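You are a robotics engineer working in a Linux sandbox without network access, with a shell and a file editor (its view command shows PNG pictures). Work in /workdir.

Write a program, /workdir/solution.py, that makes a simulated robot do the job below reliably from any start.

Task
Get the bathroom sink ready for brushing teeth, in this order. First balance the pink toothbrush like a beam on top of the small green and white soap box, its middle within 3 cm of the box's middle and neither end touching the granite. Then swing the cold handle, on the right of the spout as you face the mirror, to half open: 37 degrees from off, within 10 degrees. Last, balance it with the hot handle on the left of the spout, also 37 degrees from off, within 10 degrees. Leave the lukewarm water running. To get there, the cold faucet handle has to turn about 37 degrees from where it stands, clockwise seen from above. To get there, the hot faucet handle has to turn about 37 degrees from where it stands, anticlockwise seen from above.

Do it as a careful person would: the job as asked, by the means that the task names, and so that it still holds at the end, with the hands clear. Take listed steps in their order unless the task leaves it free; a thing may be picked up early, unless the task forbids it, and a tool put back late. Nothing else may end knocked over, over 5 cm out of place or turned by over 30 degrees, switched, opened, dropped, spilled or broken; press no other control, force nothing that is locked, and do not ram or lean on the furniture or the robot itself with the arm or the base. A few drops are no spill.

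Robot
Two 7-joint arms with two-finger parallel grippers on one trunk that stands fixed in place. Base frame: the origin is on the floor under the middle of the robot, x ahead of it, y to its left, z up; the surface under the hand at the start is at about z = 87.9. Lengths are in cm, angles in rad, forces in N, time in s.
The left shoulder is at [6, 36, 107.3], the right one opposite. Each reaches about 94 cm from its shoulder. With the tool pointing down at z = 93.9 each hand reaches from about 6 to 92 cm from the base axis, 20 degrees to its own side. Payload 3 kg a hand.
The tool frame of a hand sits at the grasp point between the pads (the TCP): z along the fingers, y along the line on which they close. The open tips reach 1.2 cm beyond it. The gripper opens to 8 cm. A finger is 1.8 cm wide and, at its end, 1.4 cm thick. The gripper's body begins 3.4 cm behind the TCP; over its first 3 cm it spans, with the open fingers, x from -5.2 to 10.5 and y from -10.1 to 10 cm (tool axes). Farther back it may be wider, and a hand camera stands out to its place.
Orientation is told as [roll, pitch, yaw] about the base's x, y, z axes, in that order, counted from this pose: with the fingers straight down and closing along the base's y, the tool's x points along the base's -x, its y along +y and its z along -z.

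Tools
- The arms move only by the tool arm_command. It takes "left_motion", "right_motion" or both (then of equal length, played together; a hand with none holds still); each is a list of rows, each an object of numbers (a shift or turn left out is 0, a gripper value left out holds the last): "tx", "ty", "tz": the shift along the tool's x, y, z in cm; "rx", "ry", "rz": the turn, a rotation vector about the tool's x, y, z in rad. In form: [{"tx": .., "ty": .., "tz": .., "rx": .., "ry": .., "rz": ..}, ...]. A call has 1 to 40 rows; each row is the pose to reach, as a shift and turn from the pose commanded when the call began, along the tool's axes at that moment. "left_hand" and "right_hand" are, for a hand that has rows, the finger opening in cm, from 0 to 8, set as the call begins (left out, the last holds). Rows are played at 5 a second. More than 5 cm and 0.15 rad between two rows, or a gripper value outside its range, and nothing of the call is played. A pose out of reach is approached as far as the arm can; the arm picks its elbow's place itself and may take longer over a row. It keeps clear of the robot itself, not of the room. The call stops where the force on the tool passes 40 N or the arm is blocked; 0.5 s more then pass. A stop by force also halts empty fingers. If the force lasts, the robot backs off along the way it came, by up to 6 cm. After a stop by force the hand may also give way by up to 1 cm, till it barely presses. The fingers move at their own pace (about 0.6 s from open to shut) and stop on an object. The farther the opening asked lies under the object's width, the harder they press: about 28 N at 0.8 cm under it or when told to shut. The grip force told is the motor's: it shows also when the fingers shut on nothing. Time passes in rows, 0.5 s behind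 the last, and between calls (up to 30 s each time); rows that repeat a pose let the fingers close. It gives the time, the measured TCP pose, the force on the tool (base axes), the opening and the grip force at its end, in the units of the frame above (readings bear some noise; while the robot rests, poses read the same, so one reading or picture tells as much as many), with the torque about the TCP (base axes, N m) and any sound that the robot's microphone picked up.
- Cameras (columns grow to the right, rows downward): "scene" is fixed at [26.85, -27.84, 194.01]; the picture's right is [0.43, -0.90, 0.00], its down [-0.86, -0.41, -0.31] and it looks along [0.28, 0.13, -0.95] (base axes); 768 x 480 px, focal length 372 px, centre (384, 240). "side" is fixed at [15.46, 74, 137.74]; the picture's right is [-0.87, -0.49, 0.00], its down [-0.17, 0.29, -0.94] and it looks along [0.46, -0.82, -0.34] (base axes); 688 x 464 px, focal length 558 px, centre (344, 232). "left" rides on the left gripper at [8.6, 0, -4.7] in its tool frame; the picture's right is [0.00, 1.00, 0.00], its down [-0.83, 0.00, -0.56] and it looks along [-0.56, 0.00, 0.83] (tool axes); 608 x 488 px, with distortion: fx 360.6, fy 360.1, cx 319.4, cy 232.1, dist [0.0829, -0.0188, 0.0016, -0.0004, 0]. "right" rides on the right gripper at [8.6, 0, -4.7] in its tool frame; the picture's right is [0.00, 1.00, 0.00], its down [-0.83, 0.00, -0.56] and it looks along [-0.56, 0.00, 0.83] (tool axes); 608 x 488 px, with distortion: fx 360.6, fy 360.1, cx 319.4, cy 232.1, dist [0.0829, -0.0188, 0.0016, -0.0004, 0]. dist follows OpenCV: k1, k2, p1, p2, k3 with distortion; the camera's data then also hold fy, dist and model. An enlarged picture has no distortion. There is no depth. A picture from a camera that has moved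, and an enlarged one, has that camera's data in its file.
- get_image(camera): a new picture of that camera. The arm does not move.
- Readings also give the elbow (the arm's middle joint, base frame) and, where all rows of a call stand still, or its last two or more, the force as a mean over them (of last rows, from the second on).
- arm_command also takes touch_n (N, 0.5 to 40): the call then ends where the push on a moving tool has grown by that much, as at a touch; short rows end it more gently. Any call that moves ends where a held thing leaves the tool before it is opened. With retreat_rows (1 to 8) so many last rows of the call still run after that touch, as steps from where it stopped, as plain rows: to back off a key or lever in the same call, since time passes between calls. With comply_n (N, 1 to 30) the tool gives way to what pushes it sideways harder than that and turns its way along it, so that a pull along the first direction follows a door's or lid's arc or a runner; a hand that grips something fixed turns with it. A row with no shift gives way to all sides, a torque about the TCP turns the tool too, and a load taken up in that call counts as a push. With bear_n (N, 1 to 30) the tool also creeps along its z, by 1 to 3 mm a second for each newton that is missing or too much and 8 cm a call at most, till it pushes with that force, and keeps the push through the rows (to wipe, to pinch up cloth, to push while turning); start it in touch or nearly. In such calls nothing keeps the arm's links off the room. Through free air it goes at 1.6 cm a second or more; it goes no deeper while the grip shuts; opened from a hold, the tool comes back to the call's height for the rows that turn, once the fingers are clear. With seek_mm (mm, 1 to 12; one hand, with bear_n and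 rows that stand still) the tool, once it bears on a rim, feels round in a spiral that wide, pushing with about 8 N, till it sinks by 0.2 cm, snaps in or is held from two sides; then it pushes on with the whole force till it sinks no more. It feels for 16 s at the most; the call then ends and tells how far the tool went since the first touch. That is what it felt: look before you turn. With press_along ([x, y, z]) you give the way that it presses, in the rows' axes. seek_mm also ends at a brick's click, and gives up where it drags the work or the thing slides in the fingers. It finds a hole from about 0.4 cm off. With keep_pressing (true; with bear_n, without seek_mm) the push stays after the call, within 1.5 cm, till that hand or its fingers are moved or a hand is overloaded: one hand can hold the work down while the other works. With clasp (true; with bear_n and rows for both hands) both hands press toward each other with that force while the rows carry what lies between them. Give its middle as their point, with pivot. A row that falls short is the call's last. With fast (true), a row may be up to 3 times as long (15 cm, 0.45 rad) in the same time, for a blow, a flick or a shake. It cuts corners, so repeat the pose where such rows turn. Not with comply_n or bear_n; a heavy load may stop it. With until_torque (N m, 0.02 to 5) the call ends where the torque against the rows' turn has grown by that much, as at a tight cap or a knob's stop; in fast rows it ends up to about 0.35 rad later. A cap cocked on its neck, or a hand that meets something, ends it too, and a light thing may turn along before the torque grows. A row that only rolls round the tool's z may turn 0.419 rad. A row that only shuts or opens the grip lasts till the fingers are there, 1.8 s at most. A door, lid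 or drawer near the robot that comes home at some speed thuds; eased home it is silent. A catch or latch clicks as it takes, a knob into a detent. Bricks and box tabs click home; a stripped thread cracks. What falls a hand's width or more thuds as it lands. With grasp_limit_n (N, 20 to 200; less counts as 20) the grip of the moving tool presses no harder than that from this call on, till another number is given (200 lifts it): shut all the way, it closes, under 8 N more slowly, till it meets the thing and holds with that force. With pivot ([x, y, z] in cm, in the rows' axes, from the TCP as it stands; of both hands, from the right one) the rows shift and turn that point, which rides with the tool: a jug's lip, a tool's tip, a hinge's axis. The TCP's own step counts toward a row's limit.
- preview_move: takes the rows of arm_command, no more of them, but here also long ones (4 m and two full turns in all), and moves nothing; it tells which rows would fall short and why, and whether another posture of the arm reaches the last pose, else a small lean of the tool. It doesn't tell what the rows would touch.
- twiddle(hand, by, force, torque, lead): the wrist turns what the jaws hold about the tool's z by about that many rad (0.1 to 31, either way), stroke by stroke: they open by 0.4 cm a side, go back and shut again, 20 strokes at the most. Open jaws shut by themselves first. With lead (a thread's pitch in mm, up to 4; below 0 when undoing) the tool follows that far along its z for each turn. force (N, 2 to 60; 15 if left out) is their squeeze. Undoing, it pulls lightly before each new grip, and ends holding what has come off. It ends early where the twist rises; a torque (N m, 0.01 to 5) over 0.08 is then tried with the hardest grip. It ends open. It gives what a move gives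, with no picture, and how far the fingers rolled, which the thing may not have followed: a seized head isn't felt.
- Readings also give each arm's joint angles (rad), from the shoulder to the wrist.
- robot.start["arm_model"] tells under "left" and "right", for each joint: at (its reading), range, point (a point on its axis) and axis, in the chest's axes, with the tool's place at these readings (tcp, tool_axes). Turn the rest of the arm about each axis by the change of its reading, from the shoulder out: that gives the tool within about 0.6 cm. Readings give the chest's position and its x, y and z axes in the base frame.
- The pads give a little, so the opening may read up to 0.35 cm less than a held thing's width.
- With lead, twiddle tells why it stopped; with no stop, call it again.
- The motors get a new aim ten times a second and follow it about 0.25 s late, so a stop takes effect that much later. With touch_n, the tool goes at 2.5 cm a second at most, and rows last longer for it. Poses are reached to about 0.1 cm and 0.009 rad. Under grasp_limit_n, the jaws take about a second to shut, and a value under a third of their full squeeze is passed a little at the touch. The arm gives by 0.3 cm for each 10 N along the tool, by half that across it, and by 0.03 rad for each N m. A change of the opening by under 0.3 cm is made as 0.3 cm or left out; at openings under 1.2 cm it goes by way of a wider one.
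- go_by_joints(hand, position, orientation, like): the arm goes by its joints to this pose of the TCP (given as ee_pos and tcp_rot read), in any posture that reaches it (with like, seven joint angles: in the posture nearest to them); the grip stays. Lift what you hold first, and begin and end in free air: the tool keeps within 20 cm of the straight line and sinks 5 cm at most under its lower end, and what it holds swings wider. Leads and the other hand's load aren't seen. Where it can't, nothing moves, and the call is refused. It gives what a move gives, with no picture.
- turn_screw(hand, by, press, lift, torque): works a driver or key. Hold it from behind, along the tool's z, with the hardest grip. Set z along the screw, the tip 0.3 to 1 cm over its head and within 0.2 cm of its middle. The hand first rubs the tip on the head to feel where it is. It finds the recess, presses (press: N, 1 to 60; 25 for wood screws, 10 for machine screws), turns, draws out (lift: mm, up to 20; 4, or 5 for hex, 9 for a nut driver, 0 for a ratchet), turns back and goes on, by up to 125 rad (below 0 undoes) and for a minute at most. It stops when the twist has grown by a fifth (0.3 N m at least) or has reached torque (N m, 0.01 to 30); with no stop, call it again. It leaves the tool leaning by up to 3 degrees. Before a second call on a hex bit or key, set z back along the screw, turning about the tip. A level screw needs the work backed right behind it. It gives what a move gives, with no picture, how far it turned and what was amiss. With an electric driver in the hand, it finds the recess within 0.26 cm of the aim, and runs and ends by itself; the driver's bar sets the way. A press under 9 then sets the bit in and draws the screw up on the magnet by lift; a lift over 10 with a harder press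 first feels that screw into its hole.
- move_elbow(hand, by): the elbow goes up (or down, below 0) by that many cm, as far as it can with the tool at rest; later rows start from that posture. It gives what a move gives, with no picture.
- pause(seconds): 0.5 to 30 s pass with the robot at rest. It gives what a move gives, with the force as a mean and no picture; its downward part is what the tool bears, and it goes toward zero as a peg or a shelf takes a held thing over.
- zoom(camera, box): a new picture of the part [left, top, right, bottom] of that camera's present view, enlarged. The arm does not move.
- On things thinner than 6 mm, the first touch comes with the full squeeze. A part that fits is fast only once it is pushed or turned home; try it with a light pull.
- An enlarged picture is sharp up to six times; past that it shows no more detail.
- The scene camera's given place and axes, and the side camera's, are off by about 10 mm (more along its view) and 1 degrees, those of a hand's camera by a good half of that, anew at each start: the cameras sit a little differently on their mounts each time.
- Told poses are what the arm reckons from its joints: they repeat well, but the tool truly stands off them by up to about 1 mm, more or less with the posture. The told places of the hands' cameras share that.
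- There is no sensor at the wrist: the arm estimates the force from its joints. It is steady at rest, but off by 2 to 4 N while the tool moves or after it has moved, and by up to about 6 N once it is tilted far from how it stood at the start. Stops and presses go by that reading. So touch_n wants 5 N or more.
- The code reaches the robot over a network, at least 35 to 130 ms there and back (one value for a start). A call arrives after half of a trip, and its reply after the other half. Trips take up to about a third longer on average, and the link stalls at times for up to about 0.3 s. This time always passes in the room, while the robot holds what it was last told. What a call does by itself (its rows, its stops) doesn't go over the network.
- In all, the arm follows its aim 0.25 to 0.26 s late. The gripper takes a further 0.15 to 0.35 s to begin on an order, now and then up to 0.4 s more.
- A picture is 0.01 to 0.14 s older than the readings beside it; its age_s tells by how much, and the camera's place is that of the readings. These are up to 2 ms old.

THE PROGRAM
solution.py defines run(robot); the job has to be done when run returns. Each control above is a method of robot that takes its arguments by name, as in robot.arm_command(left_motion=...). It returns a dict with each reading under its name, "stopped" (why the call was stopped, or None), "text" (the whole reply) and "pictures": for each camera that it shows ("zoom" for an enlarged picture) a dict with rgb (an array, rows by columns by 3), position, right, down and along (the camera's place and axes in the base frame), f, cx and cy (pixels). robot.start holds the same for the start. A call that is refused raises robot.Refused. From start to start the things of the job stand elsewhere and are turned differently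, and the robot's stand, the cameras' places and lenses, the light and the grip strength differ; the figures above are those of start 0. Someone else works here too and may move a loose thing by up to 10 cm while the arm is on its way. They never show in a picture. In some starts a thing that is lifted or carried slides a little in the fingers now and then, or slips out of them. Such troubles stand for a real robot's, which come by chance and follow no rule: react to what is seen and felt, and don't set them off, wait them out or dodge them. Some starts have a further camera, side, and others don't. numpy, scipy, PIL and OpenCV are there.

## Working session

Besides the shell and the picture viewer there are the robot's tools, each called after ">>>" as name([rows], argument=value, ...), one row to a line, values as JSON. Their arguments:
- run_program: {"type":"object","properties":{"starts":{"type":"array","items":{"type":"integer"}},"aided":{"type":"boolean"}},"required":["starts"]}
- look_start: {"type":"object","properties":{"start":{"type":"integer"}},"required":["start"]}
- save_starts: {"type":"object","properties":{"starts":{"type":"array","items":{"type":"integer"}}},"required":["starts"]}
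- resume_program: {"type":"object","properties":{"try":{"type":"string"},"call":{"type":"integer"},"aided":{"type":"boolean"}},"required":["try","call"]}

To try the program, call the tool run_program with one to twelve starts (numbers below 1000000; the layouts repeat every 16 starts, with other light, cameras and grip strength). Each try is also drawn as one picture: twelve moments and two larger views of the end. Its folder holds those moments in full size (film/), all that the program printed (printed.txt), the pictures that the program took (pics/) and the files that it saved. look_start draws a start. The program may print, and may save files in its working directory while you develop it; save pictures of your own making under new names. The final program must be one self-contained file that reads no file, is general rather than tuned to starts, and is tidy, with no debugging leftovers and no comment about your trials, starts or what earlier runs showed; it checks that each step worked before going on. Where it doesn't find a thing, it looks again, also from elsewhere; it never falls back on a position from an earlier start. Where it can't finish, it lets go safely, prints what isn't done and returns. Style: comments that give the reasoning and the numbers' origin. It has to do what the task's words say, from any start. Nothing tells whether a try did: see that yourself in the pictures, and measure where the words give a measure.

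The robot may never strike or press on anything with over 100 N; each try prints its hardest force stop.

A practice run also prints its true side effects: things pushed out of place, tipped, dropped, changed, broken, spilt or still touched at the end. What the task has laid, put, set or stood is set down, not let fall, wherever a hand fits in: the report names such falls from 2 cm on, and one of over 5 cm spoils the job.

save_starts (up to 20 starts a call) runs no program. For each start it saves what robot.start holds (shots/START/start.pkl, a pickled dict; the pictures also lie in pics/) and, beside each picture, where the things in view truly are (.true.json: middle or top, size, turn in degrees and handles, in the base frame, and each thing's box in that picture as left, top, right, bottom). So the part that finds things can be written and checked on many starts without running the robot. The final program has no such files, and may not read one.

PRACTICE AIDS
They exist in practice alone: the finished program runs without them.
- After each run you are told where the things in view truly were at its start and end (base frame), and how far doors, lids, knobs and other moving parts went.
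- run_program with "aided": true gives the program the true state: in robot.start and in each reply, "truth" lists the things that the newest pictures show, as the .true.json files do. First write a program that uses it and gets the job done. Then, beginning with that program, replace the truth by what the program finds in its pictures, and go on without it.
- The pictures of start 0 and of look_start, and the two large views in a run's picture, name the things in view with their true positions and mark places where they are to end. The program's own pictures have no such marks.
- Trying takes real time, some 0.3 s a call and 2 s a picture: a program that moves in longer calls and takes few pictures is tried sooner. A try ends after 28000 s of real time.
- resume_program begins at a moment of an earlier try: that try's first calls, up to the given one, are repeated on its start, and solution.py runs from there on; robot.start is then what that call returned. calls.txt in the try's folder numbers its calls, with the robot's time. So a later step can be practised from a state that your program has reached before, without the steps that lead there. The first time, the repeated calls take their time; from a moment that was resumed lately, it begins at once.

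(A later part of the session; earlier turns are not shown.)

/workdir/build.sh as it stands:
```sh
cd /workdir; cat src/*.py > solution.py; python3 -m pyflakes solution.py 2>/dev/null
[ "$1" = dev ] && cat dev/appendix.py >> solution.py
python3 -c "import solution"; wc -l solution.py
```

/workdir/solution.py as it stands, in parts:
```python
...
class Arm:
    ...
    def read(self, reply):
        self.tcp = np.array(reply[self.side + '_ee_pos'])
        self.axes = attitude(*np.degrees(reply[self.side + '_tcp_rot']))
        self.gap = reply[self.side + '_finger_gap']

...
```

```bash
cd /workdir; sed -n 1,400p solution.py
```

```text
"""Balance the toothbrush on the soap box, then set both tap levers half open.

The right hand does the toothbrush, the left hand the levers. Every position
comes from the hand cameras. Lengths are in cm, angles in degrees unless a
name says otherwise, and positions are in the robot's base frame.
"""
import itertools
from collections import namedtuple
from contextlib import suppress

import cv2
import numpy as np
from scipy import ndimage
from scipy.optimize import least_squares, minimize
from scipy.spatial.transform import Rotation

# Sizes of the things, measured in calibrated hand-camera pictures.
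BOX_LENGTH, BOX_WIDTH, BOX_HEIGHT = 9.0, 6.0, 3.2
BAND_EDGE = -2.1            # its green band reaches from one end to here, from the middle
BRUSH_HALF = 9.1            # from the brush's middle to either end
HANDLE_LENGTH, HANDLE_WIDTH, HANDLE_THICK = 11.0, 1.25, 0.9
HANDLE_FROM = BRUSH_HALF - HANDLE_LENGTH        # where the handle begins, from the middle
HANDLE_AT = BRUSH_HALF - HANDLE_LENGTH / 2      # and its centre
WEIGHT_AT = 0.55            # the brush's balance point, measured over an edge
SPLASH_HEIGHT = 10.4        # granite backsplash
MIRROR_BACK = 1.6           # the mirror's face behind the backsplash's

UP = np.array([0.0, 0.0, 1.0])
FINGERS_DOWN = np.diag([-1.0, 1.0, -1.0])   # tool axes at roll = pitch = yaw = 0
CAMERA_ON_HAND = np.array([8.6, 0, -4.7])   # tool frame, from the data sheet


class Unfinished(Exception):
    """A step could not be done; the message says why."""


def unit(vector):
    return np.asarray(vector, float) / np.linalg.norm(vector)


def turn(roll=0.0, pitch=0.0, yaw=0.0):
    return Rotation.from_euler('xyz', [roll, pitch, yaw], degrees=True).as_matrix()


def attitude(roll=0.0, pitch=0.0, yaw=0.0):
    """Tool axes. A negative pitch points the fingers away from the robot."""
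    return turn(roll, pitch, yaw) @ FINGERS_DOWN


def hand_boxes(gap):
    """The hand as boxes (x, y and z ranges, tool frame), the six finger boxes first.

    The sizes are the data sheet's, split up after pictures of the hand.
    """
    fingers = [((-1.0, 1.0), sorted((side * gap / 2, side * (gap / 2 + thick))), span)
               for side in (-1, 1)
               for thick, span in ((1.45, (-0.8, 1.2)), (1.9, (-1.8, -0.8)), (2.7, (-3.4, -1.8)))]
    return fingers + [((-2.3, 2.3), (-10.2, 10.2), (-5.5, -3.4)),       # palm, near edge
                      ((-3.1, 3.1), (-10.2, 10.2), (-11.0, -5.5)),      # palm
                      ((-5.3, -2.8), (-1.6, 1.6), (-9.2, -4.5)),        # bump on the palm
                      ((3.0, 11.2), (-1.8, 1.8), (-9.5, -4.5)),         # camera and stalk
                      ((-4.4, 4.4), (-10.0, 10.0), (-16.0, -11.0)),     # flange
                      ((-4.6, 4.6), (-4.6, 4.6), (-28.0, -16.0))]       # wrist


# ---- Cameras ----

class View:
    """A hand-camera picture with the camera's pose."""

    def __init__(self, picture, tcp, axes, gap):
        self.rgb = picture['rgb']
        self.gray = cv2.cvtColor(self.rgb, cv2.COLOR_RGB2GRAY)
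        self.lens = np.array([[picture['f'], 0, picture['cx']],
                              [0, picture.get('fy', picture['f']), picture['cy']], [0, 0, 1.0]])
        self.distortion = np.array(picture.get('dist', np.zeros(5)), float)
        left, _, right = np.linalg.svd(np.array([picture[k] for k in ('right', 'down', 'along')]).T)
        self.told = np.array(picture['position'], float), left @ right
        self.fingers = [tcp + np.array(list(itertools.product(*box))) @ axes.T
                        for box in hand_boxes(gap)[:6]]
        self.correct(np.zeros(6))

    def correct(self, mount):
        """Apply the mount's error: a shift and a rotation vector in the camera's axes."""
        place, axes = self.told
        self.place = place + axes @ mount[:3]
        self.axes = axes @ Rotation.from_rotvec(mount[3:]).as_matrix()

    def bearings(self, pixels):
        """Directions of these pixels in the camera's own axes."""
        flat = cv2.undistortPoints(np.float64(pixels).reshape(-1, 1, 2), self.lens, self.distortion)
        return np.c_[flat.reshape(-1, 2), np.ones(len(flat))]

    def rays(self, pixels):
        return self.bearings(pixels) @ self.axes.T

    def on_plane(self, rays, point, normal=UP):
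        """Where these rays from the camera meet the plane through `point`."""
        return self.place + rays * ((point - self.place) @ normal / (rays @ normal))[..., None]

    def project(self, points):
        local = (points - self.place) @ self.axes
        depth = np.maximum(local[..., 2], 1e-3)
        x, y = local[..., 0] / depth, local[..., 1] / depth
        r2 = np.minimum(x * x + y * y, 2.5)     # the lens polynomial folds back far outside
        k1, k2, p1, p2, k3 = self.distortion
        gain = 1 + r2 * (k1 + r2 * (k2 + r2 * k3))
        u = x * gain + 2 * p1 * x * y + p2 * (r2 + 2 * x * x)
        v = y * gain + 2 * p2 * x * y + p1 * (r2 + 2 * y * y)
        return np.stack([u, v], -1) * np.diag(self.lens)[:2] + self.lens[:2, 2]

    def sample(self, image, points):
        """Values of an image of this view at a 2-D array of points; 0 outside it."""
        pixels = np.clip(self.project(points), -1e3, 1e4).astype(np.float32)
        return cv2.remap(image, pixels, None, cv2.INTER_LINEAR)

    def unhidden(self):
        """1 where the picture shows the room, 0 where the fingers are in the way."""
        mask = np.ones(self.gray.shape, np.float32)
        for corners in self.fingers:
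            cv2.fillConvexPoly(mask, cv2.convexHull(self.project(corners).astype(np.int32)), 0)
        return cv2.erode(mask, np.ones((15, 15)))


def matched_bearings(views):
    """For each pair of views, the bearings of the granite specks that both show."""
    sift = cv2.SIFT_create(nfeatures=2000, contrastThreshold=0.02)
    features = [sift.detectAndCompute(v.gray, v.unhidden().astype(np.uint8)) for v in views]
    pairs = []
    for (a, (keys_a, desc_a)), (b, (keys_b, desc_b)) in itertools.combinations(zip(views, features), 2):
        if min(len(keys_a), len(keys_b)) < 20:
            continue
        good = [m for m, n in cv2.BFMatcher().knnMatch(desc_a, desc_b, 2)
                if m.distance < 0.7 * n.distance]
        if len(good) >= 20:
            pairs.append((a, b, a.bearings([keys_a[m.queryIdx].pt for m in good]),
                          b.bearings([keys_b[m.trainIdx].pt for m in good])))
    return pairs


def calibrate(views):
    """Find the camera's mount error; returns it and the matched specks as 3-D points.

    The arm's poses repeat well, so the right mount is the one that makes the
    rays of matched specks meet. It takes views turned about two axes.
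    """
    pairs = matched_bearings(views)
    if len(pairs) < 3:
        return np.zeros(6), np.empty((0, 3))
    told_error = np.array([0.6] * 3 + [0.01] * 3)       # data sheet: 6 mm, 0.6 degrees

    def misses(mount):
        for view in views:
            view.correct(mount)
        out = []
        for a, b, bearing_a, bearing_b in pairs:
            ray_b = bearing_b @ b.axes.T
            normal_a = np.cross(b.place - a.place, bearing_a @ a.axes.T)
            normal_b = np.cross(b.place - a.place, ray_b)
            out.append(a.lens[0, 0] * (normal_a * ray_b).sum(1)
                       / np.sqrt((normal_a ** 2 + normal_b ** 2).sum(1)))
        return np.concatenate(out)

    mount = np.zeros(6)
    for scale in (8, 4, 2, 1, 0.5, 0.5):                # pixels; false matches fade out
        weight = 1 / (1 + (misses(mount) / scale) ** 2) / scale
        mount = least_squares(lambda m: np.r_[weight * misses(m), m / told_error],
                              mount, x_scale=told_error).x
    misses(mount)

    points = []
    for a, b, bearing_a, bearing_b in pairs:
        ray_a, ray_b, base = bearing_a @ a.axes.T, bearing_b @ b.axes.T, b.place - a.place
        normal = np.cross(ray_a, ray_b)
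        size = np.maximum((normal ** 2).sum(1), 1e-9)
        on_a = a.place + ray_a * ((np.cross(base, ray_b) * normal).sum(1) / size)[:, None]
        on_b = b.place + ray_b * ((np.cross(base, ray_a) * normal).sum(1) / size)[:, None]
        points.append(on_a[(np.linalg.norm(on_a - on_b, axis=1) < 0.1) & (size > 0.01)])
    return mount, np.concatenate(points)


def stereo_points(a, b):
    """Dense 3-D points from two views taken side by side."""
    if (b.place - a.place) @ a.axes[:, 0] < 0:
        a, b = b, a
    base, focal, shifts = np.linalg.norm(b.place - a.place), 270.0, 144
    right = (b.place - a.place) / base
    down = unit(np.cross(a.axes[:, 2], right))
    # The matcher leaves its leftmost columns empty, so the frame is widened by them.
    cols, rows = np.meshgrid(np.arange(-240.0 - shifts, 220), np.arange(-180.0, 190))
    rays = (cols[..., None] * right + rows[..., None] * down) / focal + np.cross(right, down)
    images = [v.sample(v.rgb, v.place + rays) for v in (a, b)]
    seen = [v.sample(v.unhidden(), v.place + rays) > 0.99 for v in (a, b)]
    matcher = cv2.StereoSGBM_create(0, shifts, 5, P1=400, P2=3200, disp12MaxDiff=1,
                                    uniquenessRatio=12, speckleWindowSize=120, speckleRange=1)
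    shift = matcher.compute(*images) / 16
    row, col = np.nonzero((shift > 8) & seen[0])
    keep = seen[1][row, np.maximum(col - shift[row, col].astype(int), 0)]
    row, col = row[keep], col[keep]
    return a.place + rays[row, col] * (focal * base / shift[row, col])[:, None]


# ---- The counter and the things on it ----

class Room:
    """The counter's height and the backsplash's face."""

    def __init__(self, counter, wall_x, yaw):
        self.counter = counter
        self.origin = np.array([wall_x, 0, counter])
        self.axes = turn(yaw=yaw)                   # towards the wall, to the left, up

    def before_wall(self, points):
        """How far the points lie in front of the backsplash."""
        return (self.origin - points) @ self.axes[:, 0]

    def tints(self, view):
        """Pink and green maps of a view, and the mask of where they are valid.

        Colour ratios ignore shade, and the grey granite that fills the picture
        gives the white balance. Rays that pass over the backsplash are masked,
        because the mirror shows a second brush and box.
        """
        valid = view.unhidden()
        rows, cols = np.indices(valid.shape)
        rays = view.rays(np.c_[cols.ravel(), rows.ravel()]).reshape(*valid.shape, 3)
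        drop = view.place[2] - self.counter - (SPLASH_HEIGHT - 2)
        valid *= (rays @ self.axes[:, 0]) * max(drop, 0.1) < -rays[..., 2] * self.before_wall(view.place)
        logs = np.log(cv2.GaussianBlur(view.rgb.astype(np.float32), (0, 0), 0.8) + 12)
        ratios = logs[..., ::2] - logs[..., 1:2]
        granite = (valid > 0) & (view.gray > 0.8 * np.median(view.gray))
        red, blue = np.moveaxis(ratios - np.median(ratios[granite], 0), -1, 0)
        # Against green, the handle reads red +0.23, blue +0.08 and the box's band
        # -0.33, -0.26. Orange and red cloth has less blue than pink, lilac more.
        pink = red - 3 * np.maximum(0.2 * red - blue, 0) - 2 * np.maximum(blue - 0.7 * red, 0)
        green = np.minimum(-red / 0.25, -blue / 0.18)
        return np.clip(pink / 0.2, 0, 1) * valid, np.clip(green, 0, 1) * valid, valid


def find_room(points):
    """The level that holds the most specks, and the upright plane that does; or None."""
    if len(points) < 200:
        return None
    heights = points[:, 2]
    counts, edges = np.histogram(heights, np.arange(50, 120, 0.4))
    counter = np.median(heights[abs(heights - edges[counts.argmax()] - 0.2) < 0.5])
    raised = points[abs(heights - counter - SPLASH_HEIGHT / 2) < 4, :2]

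    def on_one_line(yaw):
        depth = raised @ turn(yaw=yaw)[:2, 0]
        near = abs(depth[:, None] - depth) < 0.25
        return raised[near[near.sum(1).argmax()]]

    face = max(map(on_one_line, np.arange(-30, 30.1, 0.5)), key=len) if len(raised) else []
    if len(face) < 30:
        return None
    slope, wall_x = np.polyfit(face[:, 1], face[:, 0], 1)
    return Room(counter, wall_x, -np.degrees(np.arctan(slope)))


Brush = namedtuple('Brush', 'middle axis')      # on the handle's centre line; axis: head to butt
Box = namedtuple('Box', 'top yaw')              # middle of the top face; yaw of the long side


def heading(direction):
    return np.degrees(np.arctan2(direction[1], direction[0]))


def axes_along(direction):
    """Axes with x along this direction and a level y."""
    left = unit(np.cross(UP, direction))
    return np.c_[direction, left, np.cross(direction, left)]


def handle_ends(view, room, near, slack=0.22):
    """Both ends of the pink handle, as seen on the plane of the brush `near`, or None.

    Its thickness makes it look 7 % longer than it is; `slack` is the share allowed beyond that.
    """
    pink, _, valid = room.tints(view)
    inner = cv2.erode(valid, np.ones((5, 5)), borderValue=0) > 0
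    labels, _ = ndimage.label(pink > 0.5)
    found = []
    for number, region in enumerate(ndimage.find_objects(labels), 1):
        blob = labels[region] == number
        if blob.sum() < 150 or not inner[region][blob].all():       # a speck, or cut off
            continue
        rows, cols = np.nonzero(blob)
        rays = view.rays(np.c_[cols + region[1].start, rows + region[0].start])
        spots = view.on_plane(rays, near.middle, axes_along(near.axis)[:, 2])
        area = abs((spots - view.place) @ view.axes[:, 2]) ** 3     # the plane's area per pixel
        centre = np.average(spots, 0, area)
        spread, axes = np.linalg.eigh(np.cov(spots.T, aweights=area))
        _, width, length = np.sqrt(12 * np.abs(spread))             # those of an even bar
        if abs(length / HANDLE_LENGTH - 1.07) < slack and 0.6 < width / HANDLE_WIDTH < 2:
            # The blob is fatter over dark ground, so its extremes tell more than its centre.
            axis = axes[:, 2]
            ends = centre + np.outer(np.percentile((spots - centre) @ axis, [0.5, 99.5]), axis)
            found.append((abs(length - HANDLE_LENGTH), ends))
    return min(found, key=lambda f: f[0])[1] if found else None


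def fit_handle(sightings, guess, trust):
    """The brush whose handle best covers the (view, ends) sightings, and the misfit.

    `trust` holds the height and slope to those of the guess, which one view cannot tell.
    """
    def brush(values):
        return Brush(values[:3], turn(pitch=-values[4], yaw=values[3])[:, 0])

    def misses(values):
        middle, axis = brush(values)
        tips = middle + np.outer([HANDLE_FROM, BRUSH_HALF], axis)
        corners = tips + np.array([-0.5, 0.5])[:, None, None] * HANDLE_THICK * UP
        out = []
        for view, ends in sightings:
            along, across, normal = axes_along(unit(ends[1] - ends[0])).T
            off = view.on_plane(corners - view.place, ends[0], normal) - ends.mean(0)
            lengthwise = (off @ along).max() + (off @ along).min()      # vaguer, so it weighs less
            out += [*(off.mean(0) @ across), 0.15 * lengthwise]
        return np.r_[out, trust * (values[2] - start[2]), trust * (values[4] - start[4]) / 10]

    start = np.r_[guess.middle, heading(guess.axis), np.degrees(np.arcsin(guess.axis[2]))]
    fit = least_squares(misses, start, loss='soft_l1', f_scale=0.1)
    return brush(fit.x), np.median(abs(fit.fun[:-2]))


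def find_brush(views, room):
    """The brush in space, from views that see its whole handle from places well apart."""
    z = room.counter + HANDLE_THICK / 2
    middle, axis = z * UP, room.axes[:, 0]
    for slack in (0.45, 0.22):      # leaning on the box, it looks up to 30 % off until its slope is known
        sightings = [(view, handle_ends(view, room, Brush(middle, axis), slack)) for view in views]
        sightings = [(view, ends) for view, ends in sightings if ends is not None]
        if not sightings:
            return None
        ends = min((e for _, e in sightings),
                   key=lambda e: sum(np.linalg.norm(e.mean(0) - o.mean(0)) for _, o in sightings))
        axis = unit(ends[1] - ends[0])
        if np.ptp([view.place @ np.cross(UP, axis) for view, _ in sightings]) < 5:
            return None
        (middle, axis), misfit = fit_handle(sightings, Brush(ends.mean(0) - HANDLE_AT * axis, axis), 0.01)
    if misfit > 0.2 or not -0.5 < middle[2] - room.counter < 7:
        return None

    def bristles(brush):
        """Pinkness of the last 2.5 cm, where the head would be."""
        along, across = np.meshgrid(np.linspace(0.2, 2.5, 8) - BRUSH_HALF, np.linspace(-0.8, 0.8, 7))
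        head = (brush.middle + along[..., None] * brush.axis + 0.6 * UP
                + across[..., None] * np.cross(UP, brush.axis))
        return sum(view.sample(room.tints(view)[0], head).mean() for view, _ in sightings)

    brush = max(Brush(middle, axis), Brush(middle + 2 * HANDLE_AT * axis, -axis), key=bristles)
    for support in (0, BOX_HEIGHT):     # lying flat, its support tells the height more exactly
        flat = z + support
        if abs(brush.middle[2] - flat) < 0.6 and abs(axis[2]) < 0.06:
            level = Brush(np.r_[brush.middle[:2], flat], unit(brush.axis * [1, 1, 0]))
            return fit_handle(sightings, level, 100)[0]
    return brush


def find_box(views, room, near, radius):
    """The soap box within `radius` of a point, by the print on its top, or None.

    The views are laid over each other at the height of the top face, where only
    that face falls together, and matched with its pattern at every turn.
    """
    cell = 0.2
    steps = np.arange(-radius - 7, radius + 7, cell)
    grid = np.stack(np.broadcast_arrays(near[0] + steps[:, None], near[1] + steps,
                                        room.counter + BOX_HEIGHT), -1)
    total, count = 0, 0
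    for view in views:
        pink, green, valid = room.tints(view)
        free = valid * (cv2.dilate(pink, np.ones((5, 5))) < 0.5)    # the brush may lie across it
        total, count = total + view.sample(green * free, grid), count + view.sample(free, grid)
    seen = np.float32(count > 0.5)
    green = np.float32(total / np.maximum(count, 0.5)) * seen

    def patch(yaw, along, across):
        x, y = np.meshgrid(*[np.arange(-35, 36) * cell] * 2, indexing='ij')
        u, v = np.moveaxis(np.stack([x, y], -1) @ turn(yaw=yaw)[:2, :2], -1, 0)
        inside = np.min([u - along[0], along[1] - u, v - across[0], across[1] - v], 0)
        return np.float32(np.clip(inside / cell + 0.5, 0, 1))

    def mean_green(mask, unseen):
        """Mean over the mask at every place; what is not seen counts as `unseen`."""
        return cv2.filter2D(green + unseen * (1 - seen), -1, mask / mask.sum())

    best = 0.7, None            # the box scores about 1, other green things under 0.6
    for yaw in range(0, 360, 6):
        band = patch(yaw, (-4.5, BAND_EDGE), (-3, 3))
        lettering = patch(yaw, (-1.5, 4.0), (0.1, 1.5))
        white = patch(yaw, (BAND_EDGE, 4.5), (-3, 3)) - lettering
        around = patch(yaw, (-5.5, 5.5), (-4, 4)) - patch(yaw, (-4.5, 4.5), (-3, 3))
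        score = (mean_green(band, 0.4) + 0.7 * np.minimum(mean_green(lettering, 0.1), 0.4)
                 - 1.5 * mean_green(white, 0.05) - 0.5 * mean_green(around, 0.05))
        score[room.before_wall(grid) < BOX_WIDTH / 2 - 0.5] = 0
        if score.max() > best[0]:
            best = score.max(), Box(grid.reshape(-1, 3)[score.argmax()], yaw)
```

```bash
cd /workdir; sed -i 's/from scipy.optimize import least_squares, minimize/from scipy.optimize import least_squares/' src/00_head.py; sh build.sh
python3 - <<'E'
import ast,collections
src=open('solution.py').read()
t=ast.parse(src)
loads=collections.Counter()
for n in ast.walk(t):
    if isinstance(n,ast.Name) and isinstance(n.ctx,ast.Load): loads[n.id]+=1
    if isinstance(n,ast.Attribute) and isinstance(n.ctx,ast.Load): loads[n.attr]+=1
for n in ast.walk(t):
    if isinstance(n,(ast.Import,ast.ImportFrom)):
        for a in n.names:
            nm=(a.asname or a.name)
            if not loads[nm]: print('unused import',nm)
    if isinstance(n,(ast.FunctionDef,ast.ClassDef)) and not loads[n.name] and not n.name.startswith('__'): print('unused def',n.name)
    if isinstance(n,ast.Name) and isinstance(n.ctx,ast.Store) and not loads[n.id] and n.id!='_': print('unused name',n.id,n.lineno)
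    if isinstance(n,ast.Attribute) and isinstance(n.ctx,ast.Store) and not loads[n.attr]: print('unused attr',n.attr,n.lineno)
for f in ast.walk(t):
    if isinstance(f,ast.FunctionDef):
        l={n.id for n in ast.walk(f) if isinstance(n,ast.Name) and isinstance(n.ctx,ast.Load)}
        for a in f.args.args:
            if a.arg not in l and a.arg!='self': print('unused arg',f.name,a.arg)
        for n in ast.walk(f):
            if isinstance(n,ast.Name) and isinstance(n.ctx,ast.Store) and n.id not in l and n.id!='_': print('unused local',f.name,n.id)
E
grep -n "open(\|truth\|print(\|sleep" solution.py
```

```text
1104 solution.py
1066:    def half_open(self, side):
1096:        tap_job.half_open(COLD)
1098:        tap_job.half_open(HOT)
1099:        tap_job.half_open(COLD)     # only looks, unless the cold lever was disturbed
1102:        print(f'Not done: {", ".join(to_do)} ({problem}).')
```

```bash
cd /workdir; sed -n 400,760p solution.py
```

```text
            best = score.max(), Box(grid.reshape(-1, 3)[score.argmax()], yaw)
    return best[1]


def box_match(view, room, box, held):
    """How well the green in a close view agrees with this box: 1 fully, 0 not at all.

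    From beside the held brush the camera sees mainly the box's sides, so the
    whole box is drawn: green ends, and a band at the left of each printed face.
    """
    _, green, valid = room.tints(view)
    rows, cols = np.indices(green.shape)[:, ::4, ::4]
    pixels = np.c_[cols.ravel(), rows.ravel()]
    axes = turn(yaw=box.yaw)
    start, rays = (view.place - box.top + BOX_HEIGHT / 2 * UP) @ axes, view.rays(pixels) @ axes

    def cast(margin):
        """Which rays hit the box grown by `margin`, on which axis's face, and where."""
        half = (np.array([BOX_LENGTH, BOX_WIDTH, BOX_HEIGHT]) / 2 + margin) * np.sign(rays)
        enter, leave = (-half - start) / rays, (half - start) / rays
        return enter.max(1) < leave.min(1), enter.argmax(1), start + enter.max(1)[:, None] * rays

    hit, face, spot = cast(0)
    rightward = np.where((face == 1) & (spot[:, 1] > 0), -spot[:, 0], spot[:, 0])
    upward = np.where(face == 1, spot[:, 2], spot[:, 1])
    lettering = (rightward < 4) & (upward > 0.1) & (upward < np.where(face == 1, 1.1, 1.5))
    drawn = hit * np.where((face == 0) | (rightward < BAND_EDGE), 1, 0.35 * lettering)

    at_brush = view.on_plane(view.rays(pixels), held.middle + 0.5 * UP)
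    beside_brush = (at_brush - held.middle) @ np.cross(UP, held.axis)
    counts = cast(1.5)[0] * (abs(beside_brush) > 0.8) * valid[rows, cols].ravel()
    drawn, seen = (cv2.GaussianBlur((counts * image.ravel()).reshape(rows.shape), (0, 0), 2)
                   for image in (drawn, green[rows, cols]))
    return 2 * (drawn * seen).sum() / max((drawn ** 2).sum() + (seen ** 2).sum(), 1)


def beyond_box(points, box):
    """How far points lie outside the box along its length, width and above its top."""
    local = (points - box.top) @ turn(yaw=box.yaw)
    return np.concatenate([abs(local[..., :2]) - [BOX_LENGTH / 2, BOX_WIDTH / 2], local[..., 2:]], -1)


class Obstacles:
    """Distances to whatever else stands on the counter, from stereo pairs, in 1 cm cells."""

    def __init__(self, views, room, brush, box):
        self.room = room
        clouds = list(map(stereo_points, views[::2], views[1::2]))
        points = np.concatenate(clouds)
        points = points[(points[:, 2] > room.counter + 1.5) & (room.before_wall(points) > 1.5)]
        for view, cloud in zip(views[::2], clouds):
            points = points[~self.seen_through(points, view, cloud)]
        along = np.clip((points - brush.middle) @ brush.axis, -BRUSH_HALF, BRUSH_HALF)
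        off_brush = np.linalg.norm(points - brush.middle - along[:, None] * brush.axis, axis=1)
        points = points[(off_brush > 2) & (beyond_box(points, box).max(1) > 2)]

        self.corner, size = np.array([0, -120, room.counter]), np.array([110, 160, 36])
        counts, _ = np.histogramdd(points - self.corner, size, [(0, n) for n in size])
        # Glare makes a few false points here and there; things make patches of 20 cells and more.
        labels, _ = ndimage.label(counts >= 5, np.ones((3, 3, 3)))
        filled = (labels > 0) & (np.bincount(labels.ravel()) >= 20)[labels]
        tops = (filled * np.arange(1, size[2] + 1)).max(2)
        # A tall thing counts all the way up, as its top may be too near for the cameras.
        # Low things, like the cloth, come out too high and do no harm when grazed.
        tall, low = tops > 8, np.arange(size[2]) < np.minimum(tops - 1, 4)[..., None]
        tall[0, 0] = low[0, 0, 0] = True        # so that a bare counter has distances, too
        self.distance = np.minimum(ndimage.distance_transform_edt(~tall)[..., None] - 0.5,
                                   ndimage.distance_transform_edt(~low) + 0.7)

    @staticmethod
    def seen_through(points, view, cloud):
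        """Which points are false matches, since this view saw something behind them."""
        def cells(spots):
            return tuple(np.clip(view.project(spots) // 4 + 1, 0, 199).astype(int).T)

        nearest = np.full((200, 200), np.inf)
        np.minimum.at(nearest, cells(cloud), np.linalg.norm(cloud - view.place, axis=1))
        behind = nearest[cells(points)] - np.linalg.norm(points - view.place, axis=1)
        return np.isfinite(behind) & (behind > 3)

    def clearance(self, points, box=None):
        """Least distance of each set of points (last but one axis) from things, wall and box."""
        cells = np.moveaxis(points - self.corner - 0.5, -1, 0)
        things = ndimage.map_coordinates(self.distance, cells, order=1, mode='nearest')
        front, above = self.room.before_wall(points), points[..., 2] - self.room.counter - SPLASH_HEIGHT
        splash = np.where(above > 0, np.hypot(np.maximum(front, 0), above), front)
        least = np.minimum(things, np.minimum(splash, front + MIRROR_BACK))
        if box is not None:
            least = np.minimum(least, beyond_box(points, box).max(-1))
        return least.min(-1)


# ---- The tap ----

# The tap, measured in stereo pictures. Its frame has the origin on the counter midway
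# between the levers' pivots, x towards the wall and y to the left. Tubes are rows of
# centre line and radius; the lever is the hot one, from its pivot and turned off.
COLD, HOT = -1, 1           # the side of the spout, and the sense of opening seen from above
PIVOT_ASIDE, TAP_BEFORE_WALL = 5.2, 5.15
LEVER = np.array([(-0.05, 1.2, 8.85, 0.6), (-0.1, 2.0, 9.3, 0.6), (-0.25, 3.5, 9.65, 0.55),
                  (-0.35, 4.8, 9.7, 0.55), (-0.45, 6.0, 9.7, 0.55), (-0.55, 6.9, 9.7, 0.55)])
SPOUT = np.array([(-3.0, 0, 9.0, 1.8), (-7.0, 0, 8.7, 1.4), (-9.5, 0, 8.4, 1.3), (-11.5, 0, 7.3, 1.3)])


class Grain:
    """A view's edge directions. A polished tube shades only across its length,
    while the granite's specks point every way; this holds in any light."""

    def __init__(self, view):
        self.view = view
        gray = cv2.GaussianBlur(np.log(view.gray.astype(np.float32) + 20), (0, 0), 0.8)
        dx, dy = cv2.Sobel(gray, -1, 1, 0), cv2.Sobel(gray, -1, 0, 1)
        xx, yy, xy = (cv2.GaussianBlur(p, (0, 0), 1.0) for p in (dx * dx, dy * dy, dx * dy))
        strength = (xx + yy + 0.005) / np.maximum(view.unhidden(), 1e-6)
        self.doubled = np.dstack([(xx - yy) / strength, 2 * xy / strength])     # cos, sin of 2 angles

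    def fit(self, line, radii):
        """How well the picture shows this tube: near 1 for a clean one, 0 for granite."""
        place = np.linspace(0, len(line) - 1, 24)
        *line, radii = (np.interp(place, np.arange(len(radii)), c) for c in (*line.T, radii))
        line = np.stack(line, -1)
        aside = np.cross(np.gradient(line, axis=0), line - self.view.place)
        aside /= np.linalg.norm(aside, axis=1, keepdims=True)
        along = np.gradient(self.view.project(line), axis=0)
        angle = 2 * np.arctan2(along[:, 0], -along[:, 1])
        # Seven strips cover the tube up to its outline; two more beside it count against it.
        strips = np.array([-1.05, -0.7, -0.35, 0, 0.35, 0.7, 1.05, -1.7, 1.7])
        weights = np.array([1 / 7] * 7 + [-0.15] * 2)
        seen = self.view.sample(self.doubled, line + strips[:, None, None] * (radii[:, None] * aside))
        return weights @ (seen[..., 0] * np.cos(angle) + seen[..., 1] * np.sin(angle)).mean(1)


class Tap:
    """Where the tap stands, and where its parts are from that."""

    def __init__(self, origin, axes):
        self.origin, self.axes = origin, axes

    def on_lever(self, side, angle, points):
        """Base-frame places of points given as for the hot lever when off."""
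        turned = (points * np.array([1, side, 1])) @ turn(yaw=side * angle).T
        return self.origin + (turned + [0, side * PIVOT_ASIDE, 0]) @ self.axes.T

    def lever_fit(self, grains, side, angle):
        return np.mean([g.fit(self.on_lever(side, angle, LEVER[:, :3]), LEVER[:, 3]) for g in grains])

    def fit(self, grains):
        """How well the views show the spout and both levers turned off."""
        spout = np.mean([g.fit(self.origin + SPOUT[:, :3] @ self.axes.T, SPOUT[:, 3]) for g in grains])
        return (spout + self.lever_fit(grains, COLD, 0) + self.lever_fit(grains, HOT, 0)) / 3

    def lever_angle(self, grains, side):
        """The lever's angle from off, or None if no angle fits. It stops at 0 and 75."""
        angles = np.arange(-8, 84, 0.5)
        fits = ndimage.gaussian_filter1d([self.lever_fit(grains, side, a) for a in angles], 2)
        return angles[fits.argmax()] if fits.max() > 0.38 else None


def find_tap(views, room, places):
    """Slide the model along the backsplash through these places; None if it fits nowhere."""
    grains = [Grain(view) for view in views]
    taps = [Tap(room.origin + room.axes @ [-TAP_BEFORE_WALL, y, 0], room.axes) for y in places]
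    fits = ndimage.gaussian_filter1d([tap.fit(grains) for tap in taps], 1)
    return taps[fits.argmax()] if fits.max() > 0.38 else None     # the tap 0.5 and up, clutter 0.3


# ---- Moving ----

# The hands travel 37 cm over the counter (told to be at about 87.9), which clears
# the tallest thing on it, the 32 cm towel stand.
TRAVEL_Z = 125.0
TOUCH = 7.0                 # N; the force reading drifts by up to 4 N on the move


class Arm:
    """One arm with its camera. Poses are (TCP, tool axes) in the base frame."""

    def __init__(self, robot, side):
        self.robot, self.side = robot, side
        self.mount = np.zeros(6)
        self.read(robot.start)
        self.start_y, self.start_joints = self.tcp[1], robot.start[side + '_joint angles']
        model = robot.start['arm_model'][side]
        self.shoulder = np.add(robot.start['chest position'], model['point'][0])
        wrist = np.subtract(model['point'][5], model['tcp'])
        self.wrist_back = -wrist @ np.array(model['tool_axes'])[:, 2]
        self.wrist_aside = np.sqrt(wrist @ wrist - self.wrist_back ** 2)

    def read(self, reply):
        self.tcp = np.array(reply[self.side + '_ee_pos'])
        self.axes = attitude(*np.degrees(reply[self.side + '_tcp_rot']))
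        self.gap = reply[self.side + '_finger_gap']

    def rows(self, poses):
        rows = [np.r_[(tcp - self.tcp) @ self.axes, Rotation.from_matrix(self.axes.T @ axes).as_rotvec()]
                for tcp, axes in poses]
        names = 'tx', 'ty', 'tz', 'rx', 'ry', 'rz'
        return {self.side + '_motion': [dict(zip(names, map(float, row))) for row in rows]}

    def play(self, poses, gap=None, **options):
        """Go through the poses; True if the hand got to the last one unhindered."""
        if gap is not None:
            options[self.side + '_hand'] = gap
        for first in range(0, len(poses), 40):      # a call takes 40 rows
            reply = self.robot.arm_command(**self.rows(poses[first:first + 40]), **options)
            self.read(reply)
            if reply['stopped']:
                return False
        return np.linalg.norm(self.tcp - poses[-1][0]) < 0.8

    def go(self, tcp, axes=None, step=3.5, **options):
        """Go in a straight line, `step` cm and at most 0.12 rad a row (5 and 0.15 are allowed)."""
        axes = self.axes if axes is None else axes
        angle = Rotation.from_matrix(self.axes.T @ axes).magnitude()
        count = int(max(np.linalg.norm(tcp - self.tcp) / step, angle / 0.12)) + 1
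        poses = between((self.tcp, self.axes), (tcp, axes), count)
        return self.play(poses + poses[-1:], **options)     # the last row lets it settle

    def travel(self, tcp, axes, gap):
        """Go through free air. High up the arm reaches less far, so it may end 6 cm short."""
        self.go(tcp, axes, gap=gap)
        return np.linalg.norm(self.tcp - tcp) < 6

    def set_gap(self, gap):
        return self.play([(self.tcp, self.axes)] * 7, gap)  # the jaws take up to 1.4 s

    def rise_to(self, z):
        """Straight up, which is always free, and gently while still near the things."""
        if z - self.tcp[2] > 8:
            self.go(self.tcp + 4 * UP, step=1.2)
        if z - self.tcp[2] > 0.5:
            self.go(np.r_[self.tcp[:2], z])

    def withdraw(self, aside=0):
        """Up and back to the counter's front, clear of everything."""
        self.rise_to(TRAVEL_Z)
        self.go(np.array([36, self.start_y + aside, TRAVEL_Z]), FINGERS_DOWN)

    def unwind(self):
        """Back over the basin, in the posture that the arm began with.

        A steeply tilted hand leaves the shoulder's joints wound against each other.
        Straight moves would then throw the elbow outward, where a side wall may stand.
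        """
        self.rise_to(TRAVEL_Z)
        with suppress(self.robot.Refused):
            self.read(self.robot.go_by_joints(hand=self.side, position=[42, float(self.start_y), TRAVEL_Z],
                                              orientation=[0, 0, 0], like=list(self.start_joints)))

    def can_reach(self, poses):
        return 'short' not in self.robot.preview_move(**self.rows(poses))['text']

    def cramped(self, tcp, axes):
        """Whether the wrist would be nearer the shoulder than the folded elbow (20.5 cm) allows."""
        offset = tcp - self.wrist_back * axes[:, 2] - self.shoulder
        along = offset @ axes[:, 2]
        return np.hypot(np.sqrt(offset @ offset - along ** 2) - self.wrist_aside, along) < 23

    def look(self):
        picture = self.robot.get_image(camera=self.side)['pictures'][self.side]
        view = View(picture, self.tcp, self.axes, self.gap)
        view.correct(self.mount)
        return view

    def look_from(self, tcp, axes):
        if not self.travel(tcp, axes, 8):
            raise Unfinished(f'the {self.side} hand was held up on its way to a viewpoint')
        return self.look()

    def stereo_look(self, x, y, pitch, yaw):
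        """Two views 6 cm apart, from the travel height."""
        tcp, axes = np.array([x, y, TRAVEL_Z]), attitude(0, pitch, yaw)
        return [self.look_from(tcp + shift * axes[:, 1], axes) for shift in (3, -3)]

    def calibrate(self, views):
        """Calibrate the camera on these views; returns the room as they show it, or None."""
        self.mount, points = calibrate(views)
        for view in views:
            view.correct(self.mount)
        return find_room(points)


def between(start, end, count):
    """`count` evenly spaced poses from just after `start` up to `end`."""
    twist = Rotation.from_matrix(start[1].T @ end[1]).as_rotvec()
    return [(start[0] + (end[0] - start[0]) * share,
             start[1] @ Rotation.from_rotvec(twist * share).as_matrix())
            for share in np.arange(1, count + 1) / count]


# ---- Step one: the toothbrush ----

CARRY_LIFT = BOX_HEIGHT + 1.3       # just clears the box, so a slipping brush cannot fall far
# The brush's middle lies 2.35 cm above the box's, which leaves this of the task's 3 cm sideways.
OFF_CENTRE = 1.85
OPEN_GAP = 2.8                      # 8 mm free on either side of the handle


def box_skin(boxes):
    """Points on the boxes' faces, at most 2.5 cm apart."""
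    points = []
    for box in boxes:
        grid = np.array(list(itertools.product(
            *[np.linspace(low, high, int((high - low) / 2.5) + 2) for low, high in box])))
        points.append(grid[((grid == np.min(box, 1)) | (grid == np.max(box, 1))).any(1)])
    return np.concatenate(points)


def lifted(brush, z):
    """The brush held level with its centre line at height z."""
    return Brush(np.r_[brush.middle[:2], z], unit(brush.axis * [1, 1, 0]))


def risk(margin):
    """The cost of a margin: it falls by e for each 0.5 cm, about the error to expect."""
    return np.exp(-np.asarray(margin) / 0.5)


class Grip:
    """A way to hold the handle: `along` cm from the brush's middle towards the butt,
    the hand pitched by `pitch`, with its camera over the head (yaw 0) or the butt (180)."""

    def __init__(self, along, pitch, yaw):
        self.axes = attitude(pitch=pitch, yaw=yaw)
        lowest_corner = 1.2 * np.cos(np.radians(pitch)) + 0.9 * abs(np.sin(np.radians(pitch)))
        # The fingertips stay 2 mm above what the handle lies on.
        self.tcp = np.array([along, 0, lowest_corner + 0.2 - HANDLE_THICK / 2])
        self.viewpoint = min(filter(self.sees_handle, [np.r_[x, 0, 6.5] for x in np.arange(-5, 11, 0.5)]),
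                             key=lambda tcp: abs(tcp[0] - along))
        self.hand = self.tcp + box_skin(hand_boxes(OPEN_GAP)) @ self.axes.T
        self.skin = np.r_[self.hand, BRUSH_SKIN]
        # Other things being equal, the surest grip is upright, on the handle, near the weight.
        self.cost = 0.01 * abs(along - WEIGHT_AT) + 0.001 * abs(pitch) + 0.4 * (along < HANDLE_FROM)

    def sees_handle(self, tcp):
        """The picture spans 1 to 69 degrees from the fingers' direction; 5 are kept spare."""
        ends = np.outer([HANDLE_FROM, BRUSH_HALF], [1, 0, 0])
        x, _, z = ((ends - tcp) @ self.axes - CAMERA_ON_HAND).T
        return (abs(np.degrees(np.arctan2(-x, z)) - 35) < 29).all()

    def pose(self, brush, tcp=None):
        axes = axes_along(brush.axis)
        return brush.middle + axes @ (self.tcp if tcp is None else tcp), axes @ self.axes


BRUSH_SKIN = box_skin([((-BRUSH_HALF, BRUSH_HALF), (-0.65, 0.65), (-0.45, 1.05))])
# The first place is on the neck. Pitched back beyond -12, the camera would meet the bristles.
GRIPS = [Grip(along, pitch, yaw) for along in (-4.3, -0.8, 0.6, 2, 4.5, 7.3)
         for pitch in (-12, 0, 10, 22, 34) for yaw in (0, 180)]
Plan = namedtuple('Plan', 'cost grip goal on_box')


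class Planner:
    """Chooses the grip and the brush's place so that hand and brush keep clear of everything."""

    def __init__(self, arm, room, obstacles, box):
        self.arm, self.room, self.obstacles, self.box = arm, room, obstacles, box
        self.lying_z = room.counter + HANDLE_THICK / 2
        self.carry_z = self.lying_z + CARRY_LIFT

    def workable(self, grip, brush):
```

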